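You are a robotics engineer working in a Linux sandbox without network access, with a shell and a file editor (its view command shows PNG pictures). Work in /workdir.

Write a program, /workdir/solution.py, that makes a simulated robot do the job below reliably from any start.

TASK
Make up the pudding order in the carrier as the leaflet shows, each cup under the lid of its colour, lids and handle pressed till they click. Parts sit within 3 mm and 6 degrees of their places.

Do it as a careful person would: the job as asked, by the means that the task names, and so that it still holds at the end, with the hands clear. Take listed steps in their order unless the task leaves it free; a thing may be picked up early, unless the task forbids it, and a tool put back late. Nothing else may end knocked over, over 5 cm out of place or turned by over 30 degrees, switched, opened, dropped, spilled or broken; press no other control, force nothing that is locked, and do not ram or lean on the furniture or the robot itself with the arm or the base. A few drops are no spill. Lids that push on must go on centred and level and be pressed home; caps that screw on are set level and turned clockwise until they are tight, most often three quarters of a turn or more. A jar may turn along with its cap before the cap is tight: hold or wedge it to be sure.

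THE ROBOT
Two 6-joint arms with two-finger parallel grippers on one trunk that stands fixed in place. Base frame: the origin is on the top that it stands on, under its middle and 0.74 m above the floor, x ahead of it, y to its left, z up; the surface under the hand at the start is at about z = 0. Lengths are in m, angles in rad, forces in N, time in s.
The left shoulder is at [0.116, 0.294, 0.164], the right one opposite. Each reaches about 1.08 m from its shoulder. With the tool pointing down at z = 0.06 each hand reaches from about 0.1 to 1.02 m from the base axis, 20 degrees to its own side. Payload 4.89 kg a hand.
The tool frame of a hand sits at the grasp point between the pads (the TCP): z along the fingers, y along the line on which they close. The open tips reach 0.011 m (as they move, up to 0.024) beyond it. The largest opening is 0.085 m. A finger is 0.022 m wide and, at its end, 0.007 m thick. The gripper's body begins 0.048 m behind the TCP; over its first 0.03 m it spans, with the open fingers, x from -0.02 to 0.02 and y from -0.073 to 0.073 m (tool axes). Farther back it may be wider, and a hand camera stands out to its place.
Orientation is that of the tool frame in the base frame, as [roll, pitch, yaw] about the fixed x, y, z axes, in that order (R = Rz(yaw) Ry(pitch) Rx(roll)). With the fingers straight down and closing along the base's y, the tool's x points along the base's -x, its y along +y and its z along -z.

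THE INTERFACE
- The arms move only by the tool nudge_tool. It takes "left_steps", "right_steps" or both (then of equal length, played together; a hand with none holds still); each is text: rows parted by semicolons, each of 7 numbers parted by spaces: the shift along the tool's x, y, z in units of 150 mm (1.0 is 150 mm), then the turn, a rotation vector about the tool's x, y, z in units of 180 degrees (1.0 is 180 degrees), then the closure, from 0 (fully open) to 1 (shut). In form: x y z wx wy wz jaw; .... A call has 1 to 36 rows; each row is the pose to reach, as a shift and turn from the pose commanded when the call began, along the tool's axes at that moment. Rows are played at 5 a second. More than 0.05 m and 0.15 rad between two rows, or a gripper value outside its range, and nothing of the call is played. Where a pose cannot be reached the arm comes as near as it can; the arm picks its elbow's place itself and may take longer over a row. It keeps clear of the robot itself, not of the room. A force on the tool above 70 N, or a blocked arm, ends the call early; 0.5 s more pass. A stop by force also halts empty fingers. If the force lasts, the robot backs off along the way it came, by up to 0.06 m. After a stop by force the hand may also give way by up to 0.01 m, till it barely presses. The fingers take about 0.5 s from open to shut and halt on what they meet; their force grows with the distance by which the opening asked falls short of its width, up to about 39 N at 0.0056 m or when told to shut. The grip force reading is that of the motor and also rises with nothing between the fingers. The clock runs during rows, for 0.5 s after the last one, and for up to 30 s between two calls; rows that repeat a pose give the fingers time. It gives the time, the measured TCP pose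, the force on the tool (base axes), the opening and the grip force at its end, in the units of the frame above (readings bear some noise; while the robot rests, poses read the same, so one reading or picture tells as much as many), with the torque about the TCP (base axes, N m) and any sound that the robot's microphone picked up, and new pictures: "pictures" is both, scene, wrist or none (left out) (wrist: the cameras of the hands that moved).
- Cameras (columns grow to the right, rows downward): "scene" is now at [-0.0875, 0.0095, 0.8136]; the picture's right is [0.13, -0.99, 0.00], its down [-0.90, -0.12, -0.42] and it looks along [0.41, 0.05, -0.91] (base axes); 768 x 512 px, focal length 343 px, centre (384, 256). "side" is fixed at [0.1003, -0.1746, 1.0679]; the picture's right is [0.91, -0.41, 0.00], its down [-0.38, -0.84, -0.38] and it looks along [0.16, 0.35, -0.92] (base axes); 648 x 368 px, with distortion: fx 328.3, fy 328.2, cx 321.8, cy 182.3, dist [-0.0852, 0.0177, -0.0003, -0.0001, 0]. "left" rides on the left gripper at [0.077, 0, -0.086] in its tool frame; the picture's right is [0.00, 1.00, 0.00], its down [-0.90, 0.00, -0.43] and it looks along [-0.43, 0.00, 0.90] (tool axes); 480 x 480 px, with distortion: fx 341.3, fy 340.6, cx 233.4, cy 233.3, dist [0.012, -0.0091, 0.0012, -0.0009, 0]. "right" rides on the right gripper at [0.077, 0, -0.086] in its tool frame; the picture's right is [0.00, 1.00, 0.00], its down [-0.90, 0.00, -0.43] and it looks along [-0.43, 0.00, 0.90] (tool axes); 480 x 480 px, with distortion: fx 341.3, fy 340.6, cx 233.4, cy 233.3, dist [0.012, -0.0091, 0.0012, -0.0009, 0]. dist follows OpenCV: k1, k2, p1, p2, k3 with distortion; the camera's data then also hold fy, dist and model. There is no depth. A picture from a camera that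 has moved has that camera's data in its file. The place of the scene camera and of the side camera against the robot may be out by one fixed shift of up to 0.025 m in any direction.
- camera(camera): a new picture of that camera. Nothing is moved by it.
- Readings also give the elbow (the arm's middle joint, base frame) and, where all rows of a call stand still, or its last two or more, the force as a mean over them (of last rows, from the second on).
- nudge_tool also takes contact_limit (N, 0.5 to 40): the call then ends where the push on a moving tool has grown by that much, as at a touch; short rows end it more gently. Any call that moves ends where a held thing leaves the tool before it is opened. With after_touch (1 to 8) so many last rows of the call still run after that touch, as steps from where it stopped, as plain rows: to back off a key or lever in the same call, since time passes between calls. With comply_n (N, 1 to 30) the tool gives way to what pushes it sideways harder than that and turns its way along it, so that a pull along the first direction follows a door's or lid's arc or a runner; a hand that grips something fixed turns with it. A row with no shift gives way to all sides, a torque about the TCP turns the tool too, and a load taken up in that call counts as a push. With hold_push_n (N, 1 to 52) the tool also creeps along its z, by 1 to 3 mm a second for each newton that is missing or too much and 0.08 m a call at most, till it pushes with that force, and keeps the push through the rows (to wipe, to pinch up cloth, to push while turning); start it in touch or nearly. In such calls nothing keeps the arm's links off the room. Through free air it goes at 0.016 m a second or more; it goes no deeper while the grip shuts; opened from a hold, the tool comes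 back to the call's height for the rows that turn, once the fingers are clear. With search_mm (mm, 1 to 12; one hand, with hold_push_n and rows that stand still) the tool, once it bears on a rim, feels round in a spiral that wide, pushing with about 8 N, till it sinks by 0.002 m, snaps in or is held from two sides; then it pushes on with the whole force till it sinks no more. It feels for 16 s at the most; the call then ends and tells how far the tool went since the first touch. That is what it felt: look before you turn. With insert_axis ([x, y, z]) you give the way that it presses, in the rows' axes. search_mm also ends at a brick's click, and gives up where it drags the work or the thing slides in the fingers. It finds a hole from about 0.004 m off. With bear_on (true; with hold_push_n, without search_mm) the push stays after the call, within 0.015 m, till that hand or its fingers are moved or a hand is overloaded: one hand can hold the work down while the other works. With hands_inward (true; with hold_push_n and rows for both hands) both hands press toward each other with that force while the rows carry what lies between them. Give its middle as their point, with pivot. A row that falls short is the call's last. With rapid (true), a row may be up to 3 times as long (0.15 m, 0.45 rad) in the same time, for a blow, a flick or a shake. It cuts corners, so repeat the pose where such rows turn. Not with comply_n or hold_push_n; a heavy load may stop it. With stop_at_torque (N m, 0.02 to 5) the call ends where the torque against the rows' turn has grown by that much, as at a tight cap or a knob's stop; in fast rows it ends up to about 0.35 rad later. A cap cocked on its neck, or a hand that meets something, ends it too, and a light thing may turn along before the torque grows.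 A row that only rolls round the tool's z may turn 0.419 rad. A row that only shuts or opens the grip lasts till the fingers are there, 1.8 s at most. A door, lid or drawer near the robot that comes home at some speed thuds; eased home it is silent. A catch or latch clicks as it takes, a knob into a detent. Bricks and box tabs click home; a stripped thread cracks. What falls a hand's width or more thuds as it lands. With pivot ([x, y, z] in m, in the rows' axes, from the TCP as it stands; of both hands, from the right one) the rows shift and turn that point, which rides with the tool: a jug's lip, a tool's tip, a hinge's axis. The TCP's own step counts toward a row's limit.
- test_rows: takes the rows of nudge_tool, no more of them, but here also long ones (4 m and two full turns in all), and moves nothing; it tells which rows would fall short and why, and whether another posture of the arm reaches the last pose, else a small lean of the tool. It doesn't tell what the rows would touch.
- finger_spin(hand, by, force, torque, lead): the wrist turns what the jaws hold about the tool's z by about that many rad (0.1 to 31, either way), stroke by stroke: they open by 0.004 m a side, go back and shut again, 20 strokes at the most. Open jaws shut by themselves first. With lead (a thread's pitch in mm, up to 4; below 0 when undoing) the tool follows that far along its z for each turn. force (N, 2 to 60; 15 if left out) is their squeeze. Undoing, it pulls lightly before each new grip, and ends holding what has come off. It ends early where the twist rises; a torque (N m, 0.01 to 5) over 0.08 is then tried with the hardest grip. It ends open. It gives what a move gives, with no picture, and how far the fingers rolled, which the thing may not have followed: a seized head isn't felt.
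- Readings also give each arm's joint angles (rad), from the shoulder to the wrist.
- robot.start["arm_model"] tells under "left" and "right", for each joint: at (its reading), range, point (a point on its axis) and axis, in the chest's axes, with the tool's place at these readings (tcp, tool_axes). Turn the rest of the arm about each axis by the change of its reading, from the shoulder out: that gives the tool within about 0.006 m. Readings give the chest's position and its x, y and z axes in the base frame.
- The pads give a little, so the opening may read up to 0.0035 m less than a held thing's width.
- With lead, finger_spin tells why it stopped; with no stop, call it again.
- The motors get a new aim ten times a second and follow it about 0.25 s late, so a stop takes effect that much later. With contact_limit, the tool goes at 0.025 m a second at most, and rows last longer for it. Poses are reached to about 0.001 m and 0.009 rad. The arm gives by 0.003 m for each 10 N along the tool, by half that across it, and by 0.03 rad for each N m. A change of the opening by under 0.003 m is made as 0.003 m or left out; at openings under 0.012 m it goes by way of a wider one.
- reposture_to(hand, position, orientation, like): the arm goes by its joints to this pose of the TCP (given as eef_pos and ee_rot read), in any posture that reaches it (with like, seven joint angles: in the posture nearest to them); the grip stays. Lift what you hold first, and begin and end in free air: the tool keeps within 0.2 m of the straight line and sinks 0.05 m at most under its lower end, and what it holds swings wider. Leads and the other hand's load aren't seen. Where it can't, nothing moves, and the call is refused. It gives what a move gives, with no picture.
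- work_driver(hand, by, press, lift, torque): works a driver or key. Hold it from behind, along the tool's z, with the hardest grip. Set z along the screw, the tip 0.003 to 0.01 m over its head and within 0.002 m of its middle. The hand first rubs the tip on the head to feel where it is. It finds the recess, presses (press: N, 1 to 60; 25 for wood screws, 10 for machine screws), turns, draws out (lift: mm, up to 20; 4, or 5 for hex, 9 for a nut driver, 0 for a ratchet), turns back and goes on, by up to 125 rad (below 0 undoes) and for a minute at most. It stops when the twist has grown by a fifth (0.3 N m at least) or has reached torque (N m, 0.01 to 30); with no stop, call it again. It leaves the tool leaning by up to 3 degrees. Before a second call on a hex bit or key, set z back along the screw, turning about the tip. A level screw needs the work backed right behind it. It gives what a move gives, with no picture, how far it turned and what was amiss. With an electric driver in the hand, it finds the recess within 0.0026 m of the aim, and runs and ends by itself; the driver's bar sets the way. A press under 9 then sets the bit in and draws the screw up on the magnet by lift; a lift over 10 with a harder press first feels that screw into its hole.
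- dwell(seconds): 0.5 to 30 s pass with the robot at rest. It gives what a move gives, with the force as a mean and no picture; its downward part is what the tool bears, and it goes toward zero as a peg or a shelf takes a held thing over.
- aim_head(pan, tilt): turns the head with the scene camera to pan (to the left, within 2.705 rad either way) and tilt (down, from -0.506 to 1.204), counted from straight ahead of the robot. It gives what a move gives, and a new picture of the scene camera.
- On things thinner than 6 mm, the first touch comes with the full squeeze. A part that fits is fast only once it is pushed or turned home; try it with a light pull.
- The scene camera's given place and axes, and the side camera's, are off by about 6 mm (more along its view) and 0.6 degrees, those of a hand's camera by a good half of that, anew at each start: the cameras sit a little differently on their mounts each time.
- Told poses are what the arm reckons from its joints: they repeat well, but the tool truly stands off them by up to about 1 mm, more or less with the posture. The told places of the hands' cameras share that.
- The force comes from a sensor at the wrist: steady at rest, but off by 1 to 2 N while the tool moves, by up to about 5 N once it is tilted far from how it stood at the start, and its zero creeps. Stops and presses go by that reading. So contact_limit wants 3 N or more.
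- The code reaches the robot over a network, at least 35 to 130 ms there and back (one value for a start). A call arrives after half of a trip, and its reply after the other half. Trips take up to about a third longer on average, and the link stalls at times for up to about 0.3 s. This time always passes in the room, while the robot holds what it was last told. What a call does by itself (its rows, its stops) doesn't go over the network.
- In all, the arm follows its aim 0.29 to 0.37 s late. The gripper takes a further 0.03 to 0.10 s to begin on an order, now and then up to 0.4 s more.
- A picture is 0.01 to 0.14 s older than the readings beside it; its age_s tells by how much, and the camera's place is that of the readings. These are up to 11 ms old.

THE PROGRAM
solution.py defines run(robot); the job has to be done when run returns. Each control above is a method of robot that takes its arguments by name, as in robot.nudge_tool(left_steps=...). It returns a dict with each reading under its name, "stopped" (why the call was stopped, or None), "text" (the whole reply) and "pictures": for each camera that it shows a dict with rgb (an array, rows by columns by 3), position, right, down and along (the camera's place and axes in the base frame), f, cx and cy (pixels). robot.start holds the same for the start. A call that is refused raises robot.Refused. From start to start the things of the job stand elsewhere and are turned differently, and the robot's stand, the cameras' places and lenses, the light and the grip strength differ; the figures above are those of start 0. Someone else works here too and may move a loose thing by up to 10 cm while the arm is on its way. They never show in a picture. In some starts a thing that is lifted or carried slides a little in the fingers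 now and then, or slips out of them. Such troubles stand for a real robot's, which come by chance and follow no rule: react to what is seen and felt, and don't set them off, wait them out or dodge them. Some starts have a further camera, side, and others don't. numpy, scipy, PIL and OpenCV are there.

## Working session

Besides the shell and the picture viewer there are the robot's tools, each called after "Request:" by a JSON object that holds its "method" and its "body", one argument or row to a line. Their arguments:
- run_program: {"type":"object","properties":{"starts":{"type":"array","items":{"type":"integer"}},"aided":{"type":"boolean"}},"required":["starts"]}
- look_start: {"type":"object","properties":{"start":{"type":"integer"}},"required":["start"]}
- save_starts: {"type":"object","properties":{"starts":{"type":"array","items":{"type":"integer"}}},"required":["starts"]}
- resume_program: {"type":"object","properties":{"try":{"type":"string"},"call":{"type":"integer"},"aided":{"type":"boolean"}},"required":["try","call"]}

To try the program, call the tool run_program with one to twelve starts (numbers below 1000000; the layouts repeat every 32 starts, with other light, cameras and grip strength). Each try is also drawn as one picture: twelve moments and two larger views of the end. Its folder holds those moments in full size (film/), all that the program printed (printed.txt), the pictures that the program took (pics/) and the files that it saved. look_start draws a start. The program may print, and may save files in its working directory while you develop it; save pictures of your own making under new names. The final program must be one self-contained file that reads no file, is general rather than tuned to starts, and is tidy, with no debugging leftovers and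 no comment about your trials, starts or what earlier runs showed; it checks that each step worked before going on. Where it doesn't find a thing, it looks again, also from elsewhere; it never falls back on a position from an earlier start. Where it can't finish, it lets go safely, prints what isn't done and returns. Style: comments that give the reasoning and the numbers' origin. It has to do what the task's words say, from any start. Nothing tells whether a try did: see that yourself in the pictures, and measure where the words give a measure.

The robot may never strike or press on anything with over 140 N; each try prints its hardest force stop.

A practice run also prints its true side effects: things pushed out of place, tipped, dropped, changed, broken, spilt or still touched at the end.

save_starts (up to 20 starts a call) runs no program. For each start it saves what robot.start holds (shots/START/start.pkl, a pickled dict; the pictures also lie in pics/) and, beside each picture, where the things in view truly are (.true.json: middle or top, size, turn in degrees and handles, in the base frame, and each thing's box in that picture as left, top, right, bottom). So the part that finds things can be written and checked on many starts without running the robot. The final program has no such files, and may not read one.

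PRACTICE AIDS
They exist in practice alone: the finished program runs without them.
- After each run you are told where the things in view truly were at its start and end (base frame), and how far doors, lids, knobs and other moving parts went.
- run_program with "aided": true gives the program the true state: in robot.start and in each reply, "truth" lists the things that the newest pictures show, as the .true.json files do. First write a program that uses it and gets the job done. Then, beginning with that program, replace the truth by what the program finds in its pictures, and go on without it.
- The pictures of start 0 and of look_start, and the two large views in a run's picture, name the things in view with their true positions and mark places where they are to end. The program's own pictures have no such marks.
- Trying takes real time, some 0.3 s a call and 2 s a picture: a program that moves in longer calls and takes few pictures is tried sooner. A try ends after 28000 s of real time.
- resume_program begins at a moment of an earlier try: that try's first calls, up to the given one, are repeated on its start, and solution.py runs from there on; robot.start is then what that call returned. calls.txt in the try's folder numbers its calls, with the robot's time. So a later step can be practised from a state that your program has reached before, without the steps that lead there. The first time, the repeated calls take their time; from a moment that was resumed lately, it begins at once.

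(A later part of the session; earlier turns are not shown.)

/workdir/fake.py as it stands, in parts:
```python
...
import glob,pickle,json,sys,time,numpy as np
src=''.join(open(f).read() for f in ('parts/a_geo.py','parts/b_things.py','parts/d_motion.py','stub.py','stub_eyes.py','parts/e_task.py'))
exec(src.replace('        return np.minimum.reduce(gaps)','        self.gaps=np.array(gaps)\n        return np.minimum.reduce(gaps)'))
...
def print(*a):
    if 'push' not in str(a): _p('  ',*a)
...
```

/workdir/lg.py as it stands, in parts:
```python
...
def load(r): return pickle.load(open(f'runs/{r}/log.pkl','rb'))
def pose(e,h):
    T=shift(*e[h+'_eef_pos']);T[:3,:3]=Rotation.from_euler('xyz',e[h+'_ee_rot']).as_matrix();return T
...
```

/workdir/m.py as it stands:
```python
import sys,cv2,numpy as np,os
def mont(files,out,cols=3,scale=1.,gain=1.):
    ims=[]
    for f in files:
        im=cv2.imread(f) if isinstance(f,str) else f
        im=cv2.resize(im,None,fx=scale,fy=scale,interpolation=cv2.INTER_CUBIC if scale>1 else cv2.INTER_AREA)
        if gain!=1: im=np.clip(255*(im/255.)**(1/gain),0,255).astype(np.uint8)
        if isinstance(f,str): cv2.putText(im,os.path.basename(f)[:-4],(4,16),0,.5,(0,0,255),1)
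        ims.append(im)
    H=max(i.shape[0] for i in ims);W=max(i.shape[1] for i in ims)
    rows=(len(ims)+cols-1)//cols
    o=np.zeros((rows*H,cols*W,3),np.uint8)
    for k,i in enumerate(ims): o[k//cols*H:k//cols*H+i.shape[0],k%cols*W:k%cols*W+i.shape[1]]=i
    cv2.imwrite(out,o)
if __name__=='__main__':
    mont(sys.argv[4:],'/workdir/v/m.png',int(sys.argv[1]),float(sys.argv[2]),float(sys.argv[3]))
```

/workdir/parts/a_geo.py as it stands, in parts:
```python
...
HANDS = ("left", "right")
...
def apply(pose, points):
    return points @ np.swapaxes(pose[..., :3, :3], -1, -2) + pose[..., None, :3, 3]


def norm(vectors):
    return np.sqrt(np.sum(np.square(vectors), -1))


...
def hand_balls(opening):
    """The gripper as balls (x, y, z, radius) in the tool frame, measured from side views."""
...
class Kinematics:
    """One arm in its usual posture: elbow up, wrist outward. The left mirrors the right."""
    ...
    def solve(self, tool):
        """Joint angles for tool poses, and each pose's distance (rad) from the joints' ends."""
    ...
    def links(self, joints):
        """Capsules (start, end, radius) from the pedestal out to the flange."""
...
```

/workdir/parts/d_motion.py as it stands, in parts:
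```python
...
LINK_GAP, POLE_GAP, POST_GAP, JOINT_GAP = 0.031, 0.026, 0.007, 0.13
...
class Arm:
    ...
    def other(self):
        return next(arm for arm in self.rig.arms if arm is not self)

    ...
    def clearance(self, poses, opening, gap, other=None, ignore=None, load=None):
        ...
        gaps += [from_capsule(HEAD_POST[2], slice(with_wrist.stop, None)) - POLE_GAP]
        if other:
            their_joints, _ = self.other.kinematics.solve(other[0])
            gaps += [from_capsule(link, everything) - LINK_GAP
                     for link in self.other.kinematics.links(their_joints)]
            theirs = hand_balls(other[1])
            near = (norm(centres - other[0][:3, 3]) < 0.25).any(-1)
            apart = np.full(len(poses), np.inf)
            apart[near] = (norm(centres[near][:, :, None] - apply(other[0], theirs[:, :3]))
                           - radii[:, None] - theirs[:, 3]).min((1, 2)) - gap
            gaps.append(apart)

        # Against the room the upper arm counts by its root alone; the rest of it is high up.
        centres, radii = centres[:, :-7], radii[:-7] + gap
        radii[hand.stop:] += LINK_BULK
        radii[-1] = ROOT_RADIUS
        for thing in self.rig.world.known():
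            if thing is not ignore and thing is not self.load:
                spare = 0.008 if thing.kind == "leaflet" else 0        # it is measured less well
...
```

Request:
{"method": "run_program", "body": {
  "starts": [32,33,37,39,45,47,52,54,60,62,38,40],
  "aided": true
}}

```text
start 32: the program ran to its end; ended at 559 s after 316 calls; force stops 0; side effects: none; picture: runs/011_start32/film.png
truly, at the start (base frame, m): cup carrier middle [0.342, 0.109, 0.015], turned -101.0 degrees; mango pudding cup middle [0.227, 0.289, 0.03], turned -114.0 degrees; matcha pudding cup middle [0.21, 0.386, 0.03], turned -25.0 degrees; berry pudding cup middle [0.396, 0.391, 0.03], turned 23.0 degrees; cocoa pudding cup middle [0.416, 0.282, 0.03], turned -80.0 degrees; spoon pack middle [0.195, 0.496, 0.044], turned -105.0 degrees; yellow pudding lid middle [0.136, 0.049, 0.008], turned 157.0 degrees; green pudding lid middle [0.282, -0.085, 0.008], turned -108.0 degrees; pink pudding lid middle [0.166, -0.083, 0.008], turned -124.0 degrees; brown pudding lid middle [0.15, -0.288, 0.008], turned 41.0 degrees; carrier handle middle [0.413, -0.156, 0.011], turned 179.0 degrees; order leaflet middle [0.603, 0.113, 0.133], turned -82.0 degrees
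truly, at the end (base frame, m): cup carrier middle [0.343, 0.109, 0.015], turned -101.0 degrees; mango pudding cup middle [0.396, 0.145, 0.034], turned -145.0 degrees; matcha pudding cup middle [0.379, 0.055, 0.034], turned 170.0 degrees; berry pudding cup middle [0.306, 0.162, 0.034], turned 108.0 degrees; cocoa pudding cup middle [0.289, 0.072, 0.034], turned 153.0 degrees; spoon pack middle [0.268, 0.123, 0.048], turned 79.0 degrees; yellow pudding lid middle [0.396, 0.145, 0.068], turned -161.0 degrees; green pudding lid middle [0.379, 0.055, 0.068], turned -101.0 degrees; pink pudding lid middle [0.306, 0.162, 0.068], turned -71.0 degrees; brown pudding lid middle [0.289, 0.072, 0.068], turned -11.0 degrees; carrier handle middle [0.343, 0.109, 0.064], turned 79.0 degrees

start 33: the program ran to its end; ended at 561 s after 309 calls; force stops 0; side effects: none; picture: runs/011_start33/film.png
truly, at the start (base frame, m): cup carrier middle [0.372, 0.102, 0.015], turned -14.0 degrees; mango pudding cup middle [0.284, 0.4, 0.03], turned 69.0 degrees; matcha pudding cup middle [0.432, 0.371, 0.03], turned -111.0 degrees; berry pudding cup middle [0.283, 0.27, 0.03], turned -80.0 degrees; cocoa pudding cup middle [0.255, 0.554, 0.03], turned -139.0 degrees; spoon pack middle [0.185, 0.407, 0.044], turned -83.0 degrees; yellow pudding lid middle [0.233, -0.374, 0.008], turned -151.0 degrees; green pudding lid middle [0.283, -0.073, 0.008], turned 91.0 degrees; pink pudding lid middle [0.178, -0.243, 0.008], turned -154.0 degrees; brown pudding lid middle [0.165, 0.04, 0.008], turned -117.0 degrees; carrier handle middle [0.507, -0.198, 0.011], turned -153.0 degrees; order leaflet middle [0.606, 0.188, 0.133], turned -92.0 degrees; handle holder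 middle [0.31, -0.265, 0.01], turned 90.0 degrees
truly, at the end (base frame, m): cup carrier middle [0.372, 0.102, 0.015], turned -14.0 degrees; mango pudding cup middle [0.338, 0.158, 0.034], turned 105.0 degrees; matcha pudding cup middle [0.428, 0.135, 0.034], turned -107.0 degrees; berry pudding cup middle [0.316, 0.068, 0.034], turned 61.0 degrees; cocoa pudding cup middle [0.407, 0.046, 0.034], turned 178.0 degrees; spoon pack middle [0.353, 0.028, 0.048], turned 166.0 degrees; yellow pudding lid middle [0.338, 0.158, 0.068], turned 15.0 degrees; green pudding lid middle [0.428, 0.135, 0.068], turned 152.0 degrees; pink pudding lid middle [0.316, 0.068, 0.068], turned 136.0 degrees; brown pudding lid middle [0.407, 0.046, 0.068], turned -105.0 degrees; carrier handle middle [0.372, 0.102, 0.064], turned -14.0 degrees

start 37: the program ran to its end; ended at 594 s after 317 calls; force stops 0; side effects: none; picture: runs/011_start37/film.png
truly, at the start (base frame, m): cup carrier middle [0.346, 0.126, 0.015], turned 170.0 degrees; mango pudding cup middle [0.118, 0.292, 0.03], turned -82.0 degrees; matcha pudding cup middle [0.319, 0.317, 0.03], turned 162.0 degrees; berry pudding cup middle [0.423, 0.411, 0.03], turned 166.0 degrees; cocoa pudding cup middle [0.363, 0.556, 0.03], turned 96.0 degrees; spoon pack middle [0.442, 0.486, 0.044], turned -70.0 degrees; yellow pudding lid middle [0.145, -0.229, 0.008], turned 168.0 degrees; green pudding lid middle [0.281, -0.053, 0.008], turned -145.0 degrees; pink pudding lid middle [0.537, -0.171, 0.008], turned -88.0 degrees; brown pudding lid middle [0.091, 0.077, 0.008], turned -88.0 degrees; carrier handle middle [0.348, -0.284, 0.011], turned 155.0 degrees; order leaflet middle [0.643,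 0.135, 0.133], turned -94.0 degrees; handle holder middle [0.31, -0.265, 0.01], turned 90.0 degrees
truly, at the end (base frame, m): cup carrier middle [0.345, 0.126, 0.015], turned 170.0 degrees; mango pudding cup middle [0.383, 0.072, 0.034], turned 141.0 degrees; matcha pudding cup middle [0.291, 0.087, 0.034], turned -55.0 degrees; berry pudding cup middle [0.398, 0.164, 0.034], turned 156.0 degrees; cocoa pudding cup middle [0.308, 0.179, 0.034], turned 154.0 degrees; spoon pack middle [0.358, 0.201, 0.048], turned -10.0 degrees; yellow pudding lid middle [0.383, 0.072, 0.068], turned -160.0 degrees; green pudding lid middle [0.291, 0.087, 0.068], turned 140.0 degrees; pink pudding lid middle [0.398, 0.164, 0.068], turned -70.0 degrees; brown pudding lid middle [0.308, 0.179, 0.068], turned 95.0 degrees; carrier handle middle [0.345, 0.126, 0.064], turned -10.0 degrees

start 39: the program ran to its end; ended at 579 s after 321 calls; force stops 0; side effects: none; picture: runs/011_start39/film.png
truly, at the start (base frame, m): cup carrier middle [0.292, 0.046, 0.015], turned -88.0 degrees; mango pudding cup middle [0.31, 0.217, 0.03], turned 152.0 degrees; matcha pudding cup middle [0.479, 0.087, 0.03], turned 27.0 degrees; berry pudding cup middle [0.248, 0.324, 0.03], turned -178.0 degrees; cocoa pudding cup middle [0.367, 0.348, 0.03], turned 22.0 degrees; spoon pack middle [0.223, 0.423, 0.044], turned -114.0 degrees; yellow pudding lid middle [0.466, -0.037, 0.008], turned -87.0 degrees; green pudding lid middle [0.133, -0.003, 0.008], turned 83.0 degrees; pink pudding lid middle [0.309, -0.148, 0.008], turned -156.0 degrees; brown pudding lid middle [0.415, -0.218, 0.008], turned 3.0 degrees; carrier handle middle [0.083, -0.157, 0.011], turned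 -146.0 degrees; order leaflet middle [0.641, -0.015, 0.133], turned -89.0 degrees; handle holder middle [0.31, -0.315, 0.01], turned 90.0 degrees
truly, at the end (base frame, m): cup carrier middle [0.292, 0.047, 0.015], turned -88.0 degrees; mango pudding cup middle [0.336, 0.094, 0.034], turned 137.0 degrees; matcha pudding cup middle [0.341, 0.002, 0.034], turned 2.0 degrees; berry pudding cup middle [0.245, 0.091, 0.034], turned -117.0 degrees; cocoa pudding cup middle [0.248, -0.001, 0.034], turned -104.0 degrees; spoon pack middle [0.215, 0.044, 0.048], turned -88.0 degrees; yellow pudding lid middle [0.336, 0.094, 0.068], turned -74.0 degrees; green pudding lid middle [0.341, 0.002, 0.068], turned 92.0 degrees; pink pudding lid middle [0.245, 0.091, 0.068], turned -58.0 degrees; brown pudding lid middle [0.248, -0.001, 0.068], turned -148.0 degrees; carrier handle middle [0.292, 0.047, 0.064], turned -88.0 degrees

start 45: the program ran to its end; ended at 571 s after 313 calls; force stops 0; side effects: none; picture: runs/011_start45/film.png
truly, at the start (base frame, m): cup carrier middle [0.315, 0.01, 0.015], turned -90.0 degrees; mango pudding cup middle [0.282, 0.206, 0.03], turned -149.0 degrees; matcha pudding cup middle [0.426, 0.162, 0.03], turned -159.0 degrees; berry pudding cup middle [0.148, 0.1, 0.03], turned -83.0 degrees; cocoa pudding cup middle [0.066, 0.22, 0.03], turned 149.0 degrees; spoon pack middle [0.181, 0.316, 0.044], turned -129.0 degrees; yellow pudding lid middle [0.374, -0.229, 0.008], turned 92.0 degrees; green pudding lid middle [0.38, -0.135, 0.008], turned -83.0 degrees; pink pudding lid middle [0.315, -0.464, 0.008], turned -70.0 degrees; brown pudding lid middle [0.23, -0.189, 0.008], turned -87.0 degrees; carrier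 handle middle [0.46, -0.407, 0.011], turned -95.0 degrees; order leaflet middle [0.624, -0.092, 0.133], turned -87.0 degrees; handle holder middle [0.31, -0.365, 0.01], turned 90.0 degrees
truly, at the end (base frame, m): cup carrier middle [0.315, 0.01, 0.015], turned -90.0 degrees; mango pudding cup middle [0.361, 0.056, 0.034], turned -166.0 degrees; matcha pudding cup middle [0.361, -0.036, 0.034], turned -180.0 degrees; berry pudding cup middle [0.269, 0.057, 0.034], turned -32.0 degrees; cocoa pudding cup middle [0.27, -0.035, 0.034], turned -30.0 degrees; spoon pack middle [0.239, 0.01, 0.048], turned -90.0 degrees; yellow pudding lid middle [0.361, 0.056, 0.068], turned 120.0 degrees; green pudding lid middle [0.361, -0.036, 0.068], turned -75.0 degrees; pink pudding lid middle [0.269, 0.057, 0.068], turned 89.0 degrees; brown pudding lid middle [0.27, -0.035, 0.068], turned -151.0 degrees; carrier handle middle [0.315, 0.01, 0.064], turned 90.0 degrees

start 47: the program ran to its end; ended at 605 s after 345 calls; force stops 0; side effects: none; picture: runs/011_start47/film.png
truly, at the start (base frame, m): cup carrier middle [0.286, 0.033, 0.015], turned 15.0 degrees; mango pudding cup middle [0.202, 0.44, 0.03], turned 20.0 degrees; matcha pudding cup middle [0.172, 0.282, 0.03], turned -174.0 degrees; berry pudding cup middle [0.26, 0.213, 0.03], turned -17.0 degrees; cocoa pudding cup middle [0.406, 0.329, 0.03], turned 158.0 degrees; spoon pack middle [0.333, 0.346, 0.044], turned -81.0 degrees; yellow pudding lid middle [0.439, -0.227, 0.008], turned 160.0 degrees; green pudding lid middle [0.111, 0.012, 0.008], turned 19.0 degrees; pink pudding lid middle [0.065, -0.17, 0.008], turned -107.0 degrees; brown pudding lid middle [0.286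, -0.147, 0.008], turned 23.0 degrees; carrier handle middle [0.318, -0.437, 0.011], turned -139.0 degrees; order leaflet middle [0.581, 0.06, 0.133], turned -86.0 degrees; handle holder middle [0.26, -0.365, 0.01], turned 90.0 degrees
truly, at the end (base frame, m): cup carrier middle [0.286, 0.032, 0.015], turned 15.0 degrees; mango pudding cup middle [0.229, 0.065, 0.034], turned 180.0 degrees; matcha pudding cup middle [0.317, 0.088, 0.034], turned -180.0 degrees; berry pudding cup middle [0.253, -0.025, 0.034], turned 178.0 degrees; cocoa pudding cup middle [0.342, -0.001, 0.034], turned 120.0 degrees; spoon pack middle [0.305, -0.042, 0.048], turned -165.0 degrees; yellow pudding lid middle [0.229, 0.065, 0.068], turned -75.0 degrees; green pudding lid middle [0.317, 0.088, 0.068], turned 14.0 degrees; pink pudding lid middle [0.253, -0.025, 0.068], turned -135.0 degrees; brown pudding lid middle [0.342, -0.001, 0.068], turned 46.0 degrees; carrier handle middle [0.286, 0.032, 0.064], turned -165.0 degrees

start 52: the program ran to its end; ended at 161 s after 85 calls; force stops 0; side effects: none; picture: runs/011_start52/film.png
truly, at the start (base frame, m): cup carrier middle [0.337, 0.042, 0.015], turned -88.0 degrees; mango pudding cup middle [0.13, 0.14, 0.03], turned -49.0 degrees; matcha pudding cup middle [0.248, 0.204, 0.03], turned -175.0 degrees; berry pudding cup middle [0.502, 0.357, 0.03], turned 38.0 degrees; cocoa pudding cup middle [0.138, 0.005, 0.03], turned -93.0 degrees; spoon pack middle [0.269, 0.405, 0.044], turned -104.0 degrees; yellow pudding lid middle [0.311, -0.262, 0.008], turned -87.0 degrees; green pudding lid middle [0.092, -0.132, 0.008], turned -135.0 degrees; brown pudding lid middle [0.267, -0.148, 0.008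], turned -161.0 degrees; carrier handle middle [0.489, -0.324, 0.012], turned 78.0 degrees; order leaflet middle [0.595, 0.026, 0.133], turned -77.0 degrees; handle holder middle [0.422, -0.34, 0.01], turned 113.0 degrees
truly, at the end (base frame, m): cup carrier middle [0.337, 0.042, 0.015], turned -88.0 degrees; mango pudding cup middle [0.381, 0.089, 0.034], turned -73.0 degrees; matcha pudding cup middle [0.242, 0.292, 0.03], turned -170.0 degrees; berry pudding cup middle [0.502, 0.357, 0.03], turned 38.0 degrees; cocoa pudding cup middle [0.138, 0.005, 0.03], turned -93.0 degrees; spoon pack middle [0.269, 0.405, 0.044], turned -104.0 degrees; yellow pudding lid middle [0.311, -0.262, 0.008], turned -87.0 degrees; green pudding lid middle [0.092, -0.132, 0.008], turned -135.0 degrees; pink pudding lid middle [0.148, -0.305, 0.008], turned 51.0 degrees; brown pudding lid middle [0.267, -0.148, 0.008], turned -161.0 degrees; carrier handle middle [0.489, -0.324, 0.012], turned 78.0 degrees; order leaflet middle [0.595, 0.026, 0.133], turned -77.0 degrees
SETBACK the green cup is not where it was
SETBACK the left arm fell short of a pose
SETBACK the left arm fell short of a pose
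SETBACK the left arm fell short of a pose
SETBACK the left arm fell short of a pose
SETBACK the left arm fell short of a pose
SETBACK the left arm fell short of a pose
SETBACK the left arm fell short of a pose
Traceback (most recent call last):
  File "solution.py", line 1159, in run
    try: _run(p)
         ~~~~^^^
  File "solution.py", line 1134, in run
    Job(robot).do()
    ~~~~~~~~~~~~~^^
  File "solution.py", line 1128, in do
    self.place(part)
    ~~~~~~~~~~^^^^^^
  File "solution.py", line 1120, in place
    raise Setback(f"the {part.name} could not be put in its place")
<run_path>.Setback: the green cup could not be put in its place

start 54: the program ran to its end; ended at 575 s after 321 calls; force stops 0; side effects: none; picture: runs/011_start54/film.png
truly, at the start (base frame, m): cup carrier middle [0.275, -0.059, 0.015], turned -169.0 degrees; mango pudding cup middle [0.346, 0.114, 0.03], turned 164.0 degrees; matcha pudding cup middle [0.317, 0.457, 0.03], turned -131.0 degrees; berry pudding cup middle [0.043, 0.227, 0.03], turned -67.0 degrees; cocoa pudding cup middle [0.401, 0.232, 0.03], turned -139.0 degrees; spoon pack middle [0.261, 0.328, 0.044], turned -73.0 degrees; yellow pudding lid middle [0.254, -0.269, 0.008], turned -90.0 degrees; green pudding lid middle [0.459, 0.076, 0.008], turned -86.0 degrees; pink pudding lid middle [0.443, -0.169, 0.008], turned 18.0 degrees; brown pudding lid middle [0.423, -0.319, 0.008], turned -48.0 degrees; carrier handle middle [0.233, -0.407, 0.011], turned 65.0 degrees; order leaflet middle [0.618, 0.022, 0.133], turned -88.0 degrees; handle holder middle [0.31, -0.365, 0.01], turned 90.0 degrees
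truly, at the end (base frame, m): cup carrier middle [0.275, -0.059, 0.015], turned -169.0 degrees; mango pudding cup middle [0.33, -0.095, 0.034], turned 146.0 degrees; matcha pudding cup middle [0.239, -0.114, 0.034], turned 85.0 degrees; berry pudding cup middle [0.311, -0.006, 0.034], turned -94.0 degrees; cocoa pudding cup middle [0.221, -0.022, 0.034], turned 25.0 degrees; spoon pack middle [0.26, 0.017, 0.048], turned 11.0 degrees; yellow pudding lid middle [0.33, -0.095, 0.068], turned -79.0 degrees; green pudding lid middle [0.239, -0.114, 0.068], turned -169.0 degrees; pink pudding lid middle [0.311, -0.006, 0.068], turned 56.0 degrees; brown pudding lid middle [0.221, -0.022, 0.068], turned 87.0 degrees; carrier handle middle [0.275, -0.059, 0.064], turned 11.0 degrees

start 60: the program ran to its end; ended at 507 s after 296 calls; force stops 0; side effects: none; picture: runs/011_start60/film.png
truly, at the start (base frame, m): cup carrier middle [0.351, 0.108, 0.015], turned 1.0 degrees; mango pudding cup middle [0.133, 0.237, 0.03], turned 144.0 degrees; matcha pudding cup middle [0.243, 0.319, 0.03], turned 66.0 degrees; berry pudding cup middle [0.116, 0.003, 0.03], turned 79.0 degrees; cocoa pudding cup middle [0.353, 0.336, 0.03], turned 106.0 degrees; spoon pack middle [0.371, 0.426, 0.044], turned -112.0 degrees; yellow pudding lid middle [0.469, -0.266, 0.008], turned 68.0 degrees; green pudding lid middle [0.143, -0.106, 0.008], turned -178.0 degrees; pink pudding lid middle [0.288, -0.112, 0.008], turned -59.0 degrees; brown pudding lid middle [0.422, -0.075, 0.008], turned -128.0 degrees; carrier handle middle [0.207, -0.265, 0.011], turned -73.0 degrees; order leaflet middle [0.638, 0.094, 0.133], turned -96.0 degrees
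truly, at the end (base frame, m): cup carrier middle [0.351, 0.108, 0.015], turned 1.0 degrees; mango pudding cup middle [0.305, 0.153, 0.034], turned -164.0 degrees; matcha pudding cup middle [0.395, 0.154, 0.034], turned 46.0 degrees; berry pudding cup middle [0.306, 0.061, 0.034], turned 0.0 degrees; cocoa pudding cup middle [0.398, 0.062, 0.034], turned 46.0 degrees; spoon pack middle [0.352, 0.031, 0.048], turned -179.0 degrees; yellow pudding lid middle [0.305, 0.153, 0.068], turned -180.0 degrees; green pudding lid middle [0.395, 0.154, 0.068], turned -73.0 degrees; pink pudding lid middle [0.306, 0.061, 0.068], turned -120.0 degrees; brown pudding lid middle [0.398, 0.062, 0.068], turned -134.0 degrees; carrier handle middle [0.351, 0.108, 0.064], turned 1.0 degrees

start 62: the program ran to its end; ended at 578 s after 313 calls; force stops 0; side effects: none; picture: runs/011_start62/film.png
truly, at the start (base frame, m): cup carrier middle [0.213, 0.015, 0.015], turned -90.0 degrees; mango pudding cup middle [0.145, 0.247, 0.03], turned -51.0 degrees; matcha pudding cup middle [0.308, 0.192, 0.03], turned -167.0 degrees; berry pudding cup middle [0.432, 0.206, 0.03], turned -11.0 degrees; cocoa pudding cup middle [0.42, 0.3, 0.03], turned -113.0 degrees; spoon pack middle [0.341, 0.35, 0.044], turned -64.0 degrees; yellow pudding lid middle [0.459, -0.336, 0.008], turned -127.0 degrees; green pudding lid middle [0.404, -0.191, 0.008], turned 93.0 degrees; pink pudding lid middle [0.187, -0.387, 0.008], turned 28.0 degrees; brown pudding lid middle [0.107, -0.242, 0.008], turned 179.0 degrees; carrier handle middle [0.289, -0.198, 0.011], turned 17.0 degrees; order leaflet middle [0.617, -0.035, 0.133], turned -84.0 degrees
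truly, at the end (base frame, m): cup carrier middle [0.214, 0.015, 0.015], turned -90.0 degrees; mango pudding cup middle [0.259, 0.06, 0.034], turned -74.0 degrees; matcha pudding cup middle [0.26, -0.032, 0.034], turned 166.0 degrees; berry pudding cup middle [0.167, 0.06, 0.034], turned 60.0 degrees; cocoa pudding cup middle [0.168, -0.032, 0.034], turned 119.0 degrees; spoon pack middle [0.137, 0.014, 0.048], turned 90.0 degrees; yellow pudding lid middle [0.259, 0.06, 0.068], turned -76.0 degrees; green pudding lid middle [0.26, -0.032, 0.068], turned 46.0 degrees; pink pudding lid middle [0.167, 0.06, 0.068], turned -15.0 degrees; brown pudding lid middle [0.168, -0.032, 0.068], turned 139.0 degrees; carrier handle middle [0.214, 0.015, 0.064], turned 90.0 degrees

start 38: the program ran to its end; ended at 625 s after 332 calls; force stops 0; side effects: none; picture: runs/011_start38/film.png
truly, at the start (base frame, m): cup carrier middle [0.314, -0.003, 0.015], turned -90.0 degrees; mango pudding cup middle [0.143, 0.067, 0.03], turned 79.0 degrees; matcha pudding cup middle [0.326, 0.495, 0.03], turned -22.0 degrees; berry pudding cup middle [0.35, 0.227, 0.03], turned -3.0 degrees; cocoa pudding cup middle [0.419, 0.358, 0.03], turned -129.0 degrees; spoon pack middle [0.228, 0.364, 0.044], turned -68.0 degrees; yellow pudding lid middle [0.393, -0.22, 0.008], turned 39.0 degrees; green pudding lid middle [0.157, -0.135, 0.008], turned 106.0 degrees; pink pudding lid middle [0.103, -0.234, 0.008], turned -6.0 degrees; brown pudding lid middle [0.475, -0.001, 0.008], turned -93.0 degrees; carrier handle middle [0.219, -0.37, 0.011], turned -166.0 degrees; order leaflet middle [0.646, -0.06, 0.133], turned -84.0 degrees; handle holder middle [0.31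, -0.365, 0.01], turned 90.0 degrees
truly, at the end (base frame, m): cup carrier middle [0.314, -0.003, 0.015], turned -90.0 degrees; mango pudding cup middle [0.361, 0.042, 0.034], turned 47.0 degrees; matcha pudding cup middle [0.36, -0.05, 0.034], turned -104.0 degrees; berry pudding cup middle [0.268, 0.043, 0.034], turned 61.0 degrees; cocoa pudding cup middle [0.268, -0.049, 0.034], turned 105.0 degrees; spoon pack middle [0.238, -0.004, 0.048], turned 90.0 degrees; yellow pudding lid middle [0.361, 0.042, 0.068], turned 76.0 degrees; green pudding lid middle [0.36, -0.05, 0.068], turned 120.0 degrees; pink pudding lid middle [0.268, 0.043, 0.068], turned -162.0 degrees; brown pudding lid middle [0.268, -0.049, 0.068], turned -180.0 degrees; carrier handle middle [0.314, -0.003, 0.064], turned 90.0 degrees
SETBACK the green cup slipped out of the left hand

start 40: the program ran to its end; ended at 562 s after 322 calls; force stops 0; side effects: none; picture: runs/011_start40/film.png
truly, at the start (base frame, m): cup carrier middle [0.323, 0.101, 0.015], turned 83.0 degrees; mango pudding cup middle [0.42, 0.289, 0.03], turned -150.0 degrees; matcha pudding cup middle [0.323, 0.282, 0.03], turned -11.0 degrees; berry pudding cup middle [0.226, 0.294, 0.03], turned -144.0 degrees; cocoa pudding cup middle [0.203, 0.405, 0.03], turned 4.0 degrees; spoon pack middle [0.268, 0.472, 0.044], turned -128.0 degrees; yellow pudding lid middle [0.363, -0.182, 0.008], turned 95.0 degrees; green pudding lid middle [0.217, -0.104, 0.008], turned 141.0 degrees; pink pudding lid middle [0.476, -0.142, 0.008], turned 174.0 degrees; brown pudding lid middle [0.405, -0.053, 0.008], turned 89.0 degrees; carrier handle middle [0.454, -0.302, 0.011], turned -68.0 degrees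; order leaflet middle [0.612, 0.164, 0.133], turned -86.0 degrees; handle holder middle [0.31, -0.265, 0.01], turned 90.0 degrees
truly, at the end (base frame, m): cup carrier middle [0.323, 0.101, 0.015], turned 83.0 degrees; mango pudding cup middle [0.271, 0.061, 0.034], turned 84.0 degrees; matcha pudding cup middle [0.283, 0.152, 0.034], turned 56.0 degrees; berry pudding cup middle [0.363, 0.05, 0.034], turned 113.0 degrees; cocoa pudding cup middle [0.373, 0.141, 0.034], turned -96.0 degrees; spoon pack middle [0.399, 0.093, 0.048], turned 83.0 degrees; yellow pudding lid middle [0.271, 0.061, 0.068], turned -80.0 degrees; green pudding lid middle [0.283, 0.152, 0.068], turned -143.0 degrees; pink pudding lid middle [0.363, 0.05, 0.068], turned 111.0 degrees; brown pudding lid middle [0.373, 0.141, 0.068], turned 82.0 degrees; carrier handle middle [0.323, 0.101, 0.064], turned -97.0 degrees
```

```bash
cd /workdir && cut -c1-420 runs/011_start52/notes.txt | head -8; python3 lg.py 011_start52 64 80 l; grep -h "SLID\|MOVED\|FOUND\|BADSEAT\|UNSEEN\|call" runs/011_*/notes.txt | cut -c1-170 | grep -v "out of reach\|short" | sort | uniq -c | sort -rn | head -30; du -sh runs
```

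```text
   push 0.0002 8.6 []
      MOVED green cup [0.248 0.204 0.03 ] [0.242 0.292 0.03 ] tilt 0 time 143.0
SETBACK the green cup is not where it was
   [call 79 t 150.6 heard None | None ['row 16 (row 16: the arm would meet the other arm; short by 0.018 m and 0.052 rad)'] ]
SETBACK the left arm fell short of a pose
   [call 80 t 152.3 heard None | None ['row 1 (row 1: the arm would meet the other arm; short by 0.007 m and 0.017 rad)'] ]
SETBACK the left arm fell short of a pose
   [call 81 t 153.9 heard None | None ['row 1 (row 1: the arm would meet the other arm; short by 0.007 m and 0.017 rad)'] ]
64 nudge_ t124 l [0.448 0.628 0.42  0.803 0.004 0.003] w85 q[-0.801 -0.15   1.522  1.367  1.574  0.003] r [0.382 0.09  0.099 0.824 0.004 0.003] w61 
65 nudge_ t128 l [0.448 0.628 0.42  0.803 0.004 0.003] w85 q[-0.801 -0.15   1.522  1.367  1.574  0.003] r [ 0.381  0.089  0.063  0.824 -0.004 -0.002] w61 
66 nudge_ t129 l [0.448 0.628 0.42  0.803 0.004 0.003] w85 q[-0.801 -0.15   1.522  1.367  1.574  0.003] r [ 0.381  0.089  0.063  0.824 -0.004 -0.002] w61 
67 nudge_ t130 l [0.448 0.628 0.42  0.803 0.004 0.003] w85 q[-0.801 -0.15   1.522  1.367  1.574  0.003] r [ 0.381  0.089  0.063  0.824 -0.004 -0.003] w61 
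68 nudge_ t131 l [0.448 0.628 0.42  0.803 0.004 0.003] w85 q[-0.801 -0.15   1.522  1.367  1.574  0.003] r [ 0.381  0.089  0.064  0.824 -0.004 -0.002] w61 
69 nudge_ t133 l [0.448 0.628 0.42  0.803 0.004 0.003] w85 q[-0.801 -0.15   1.522  1.367  1.574  0.003] r [ 0.381  0.089  0.064  0.824 -0.004 -0.002] w73 
70 nudge_ t134 l [0.448 0.628 0.42  0.803 0.004 0.003] w85 q[-0.801 -0.15   1.522  1.367  1.574  0.003] r [ 0.381  0.089  0.149  0.824 -0.004 -0.002] w73 
72 nudge_ t139 l [ 0.244  0.821  0.42   1.449 -0.007 -0.002] w85 q[-1.454 -0.155  1.525  1.374  1.564 -0.005] r [ 0.381  0.089  0.148  0.824 -0.004 -0.002] w73 
73 nudge_ t141 l [ 0.244  0.821  0.42   1.448 -0.007 -0.004] w85 q[-1.454 -0.155  1.527  1.375  1.564 -0.005] r [0.248 0.205 0.149 1.128 0.004 0.002] w78 
75 nudge_ t143 l [ 0.244  0.821  0.42   1.448 -0.007 -0.004] w85 q[-1.454 -0.155  1.527  1.375  1.564 -0.005] r [ 0.248  0.204  0.091  1.137 -0.006 -0.002] w78 
77 nudge_ t145 l [ 0.244  0.821  0.42   1.448 -0.007 -0.004] w85 q[-1.454 -0.155  1.527  1.375  1.564 -0.005] r [0.249 0.204 0.149 1.136 0.004 0.   ] w78 
78 nudge_ t146 l [ 0.244  0.821  0.42   1.448 -0.007 -0.004] w85 q[-1.454 -0.155  1.527  1.375  1.564 -0.005] r [0.249 0.204 0.149 1.136 0.004 0.   ] w78 
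79 nudge_ t151 l [ 0.301  0.557  0.534  0.733 -0.002  0.002] w85 q[-1.021 -0.429  1.386  0.955  1.569 -0.288] r [0.248 0.204 0.149 1.136 0.004 0.   ] w78 
80 nudge_ t152 l [ 0.302  0.557  0.534  0.733 -0.004  0.002] w85 q[-1.021 -0.429  1.386  0.953  1.569 -0.288] r [0.249 0.204 0.149 1.136 0.004 0.   ] w78 
      1 Traceback (most recent call last):
      1    [call 79 t 159.8 heard None | stopped in row 7 (left hand): the held thing left the tool; the commanded pose is now the measured one [] ]
      1       held spoons off [-2.2 -0.1  1.6] tilt 1 1 w 0.0176 <<<<< SLID
      1       held handle off [0.  0.1 8.3] tilt 0 0 w 0.016 <<<<< SLID
      1       held handle off [-0.3 -0.5  2. ] tilt 92 0 w 0.014 <<<<< SLID
      1       held green cup off [1.  1.4 2.3] tilt 2 2 w 0.0604 <<<<< SLID
      1       held brown cup off [0.4 1.2 0.1] tilt 4 4 w 0.0604 <<<<< SLID
      1       held brown cup off [-0.4 -2.3  3. ] tilt 3 3 w 0.0604 <<<<< SLID
      1       MOVED green cup [0.248 0.204 0.03 ] [0.242 0.292 0.03 ] tilt 0 time 143.0
      1       FOUND green cup from [0.3254 0.4957 0.1192] at [0.337 0.486 0.03 ] tilt 0
660M	runs
```

```bash
cd /workdir && cat > t6.py <<'E'
from lg import *
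L=load('011_start52')
e=[x for x in L if x['call'][0]==81][0]
K={h:Kinematics(L[0],h) for h in HANDS}
def caps(h):
    T=pose(e,h);j,_=K[h].solve(T);o=[]
    for i,(a,b,r) in enumerate(K[h].links(j)):
        o+=[(f'L{i}',p,r) for p in np.linspace(a,b,30)]
    B=hand_balls(min(e[h+'_gripper_width'],.085))
    o+=[(f'H{i}',p,r) for i,(p,r) in enumerate(zip(apply(T,B[:,:3]),B[:,3]))]
    return o
A=caps('left');B=caps('right');best={}
for n,p,r in A:
    for m,q,s in B:
        d=norm(p-q)-r-s
        if d<best.get((n,m),9): best[n,m]=d
print(sorted([(round(v,3),k) for k,v in best.items()])[:10])
E
python3 t6.py
```

```text
[(np.float64(0.029), ('L3', 'H16')), (np.float64(0.034), ('L3', 'H15')), (np.float64(0.039), ('L2', 'H13')), (np.float64(0.04), ('L3', 'H14')), (np.float64(0.044), ('L2', 'H14')), (np.float64(0.044), ('L2', 'H8')), (np.float64(0.044), ('L2', 'H9')), (np.float64(0.044), ('L3', 'L8')), (np.float64(0.045), ('L2', 'H7')), (np.float64(0.045), ('L3', 'L7'))]
```

```bash
cd /workdir && python3 - <<'E'
s=open('parts/d_motion.py').read()
old="""            apart[near] = (norm(centres[near][:, :, None] - apply(other[0], theirs[:, :3]))
                           - radii[:, None] - theirs[:, 3]).min((1, 2)) - gap
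"""
new="""            kept = radii + np.where(np.arange(len(radii)) < hand.stop, gap, LINK_GAP)
            apart[near] = (norm(centres[near][:, :, None] - apply(other[0], theirs[:, :3]))
                           - kept[:, None] - theirs[:, 3]).min((1, 2))
"""
assert old in s
s=s.replace(old,new)
open('parts/d_motion.py','w').write(s)
E
ls runs/011_start33/pics | wc -l; ls runs/011_start33/pics | head -30 | tr '\n' ' '; python3 m.py 4 0.8 1 $(ls runs/011_start33/pics/*.png | sed -n 1,20p)
```

```text
178
000_left.json 000_left.png 000_right.json 000_right.png 000_scene.json 000_scene.png 000_side.json 000_side.png 004_left.json 004_left.png 006_left.json 006_left.png 009_right.json 009_right.png 011_right.json 011_right.png 014_left.json 014_left.png 016_left.json 016_left.png 021_right.json 021_right.png 023_right.json 023_right.png 026_left.json 026_left.png 028_left.json 028_left.png 031_right.json 031_right.png 
```

View /workdir/v/m.png

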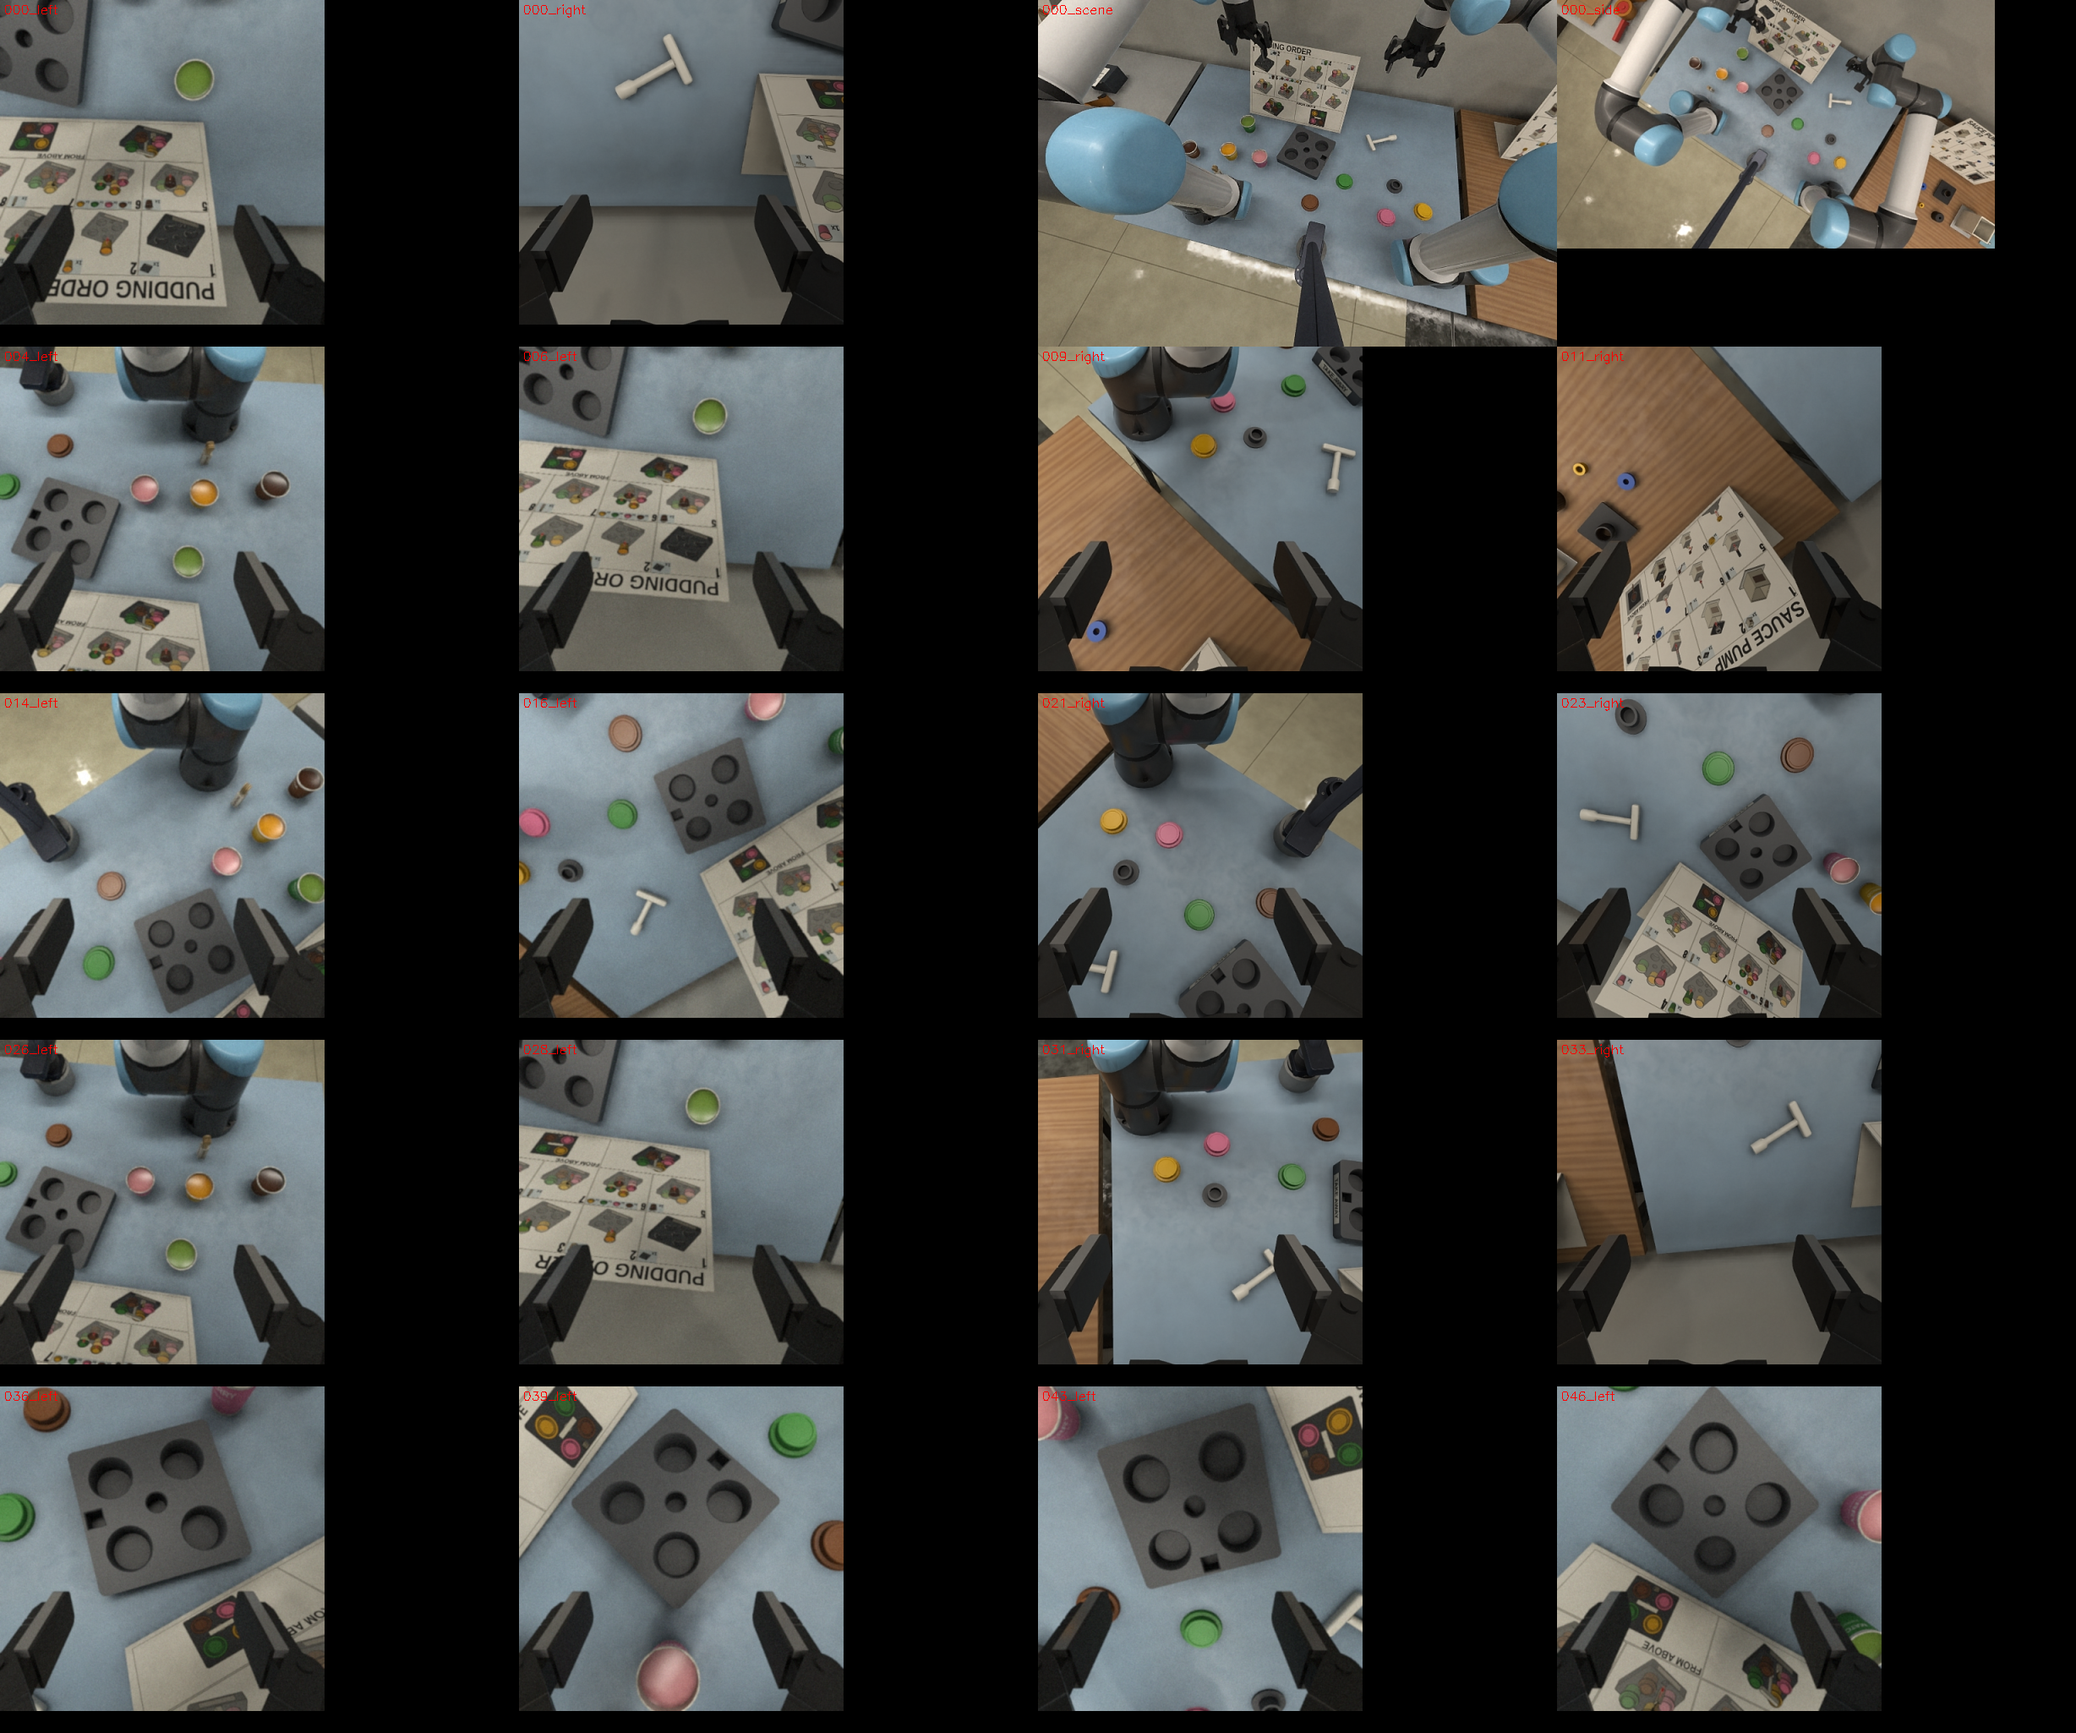

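```bash
cd /workdir && python3 m.py 7 0.58 1 $(ls runs/011_start33/pics/*.png | sed -n '25,30p;43,48p;49,54p;67,89p')
```

```text
(no output)
```

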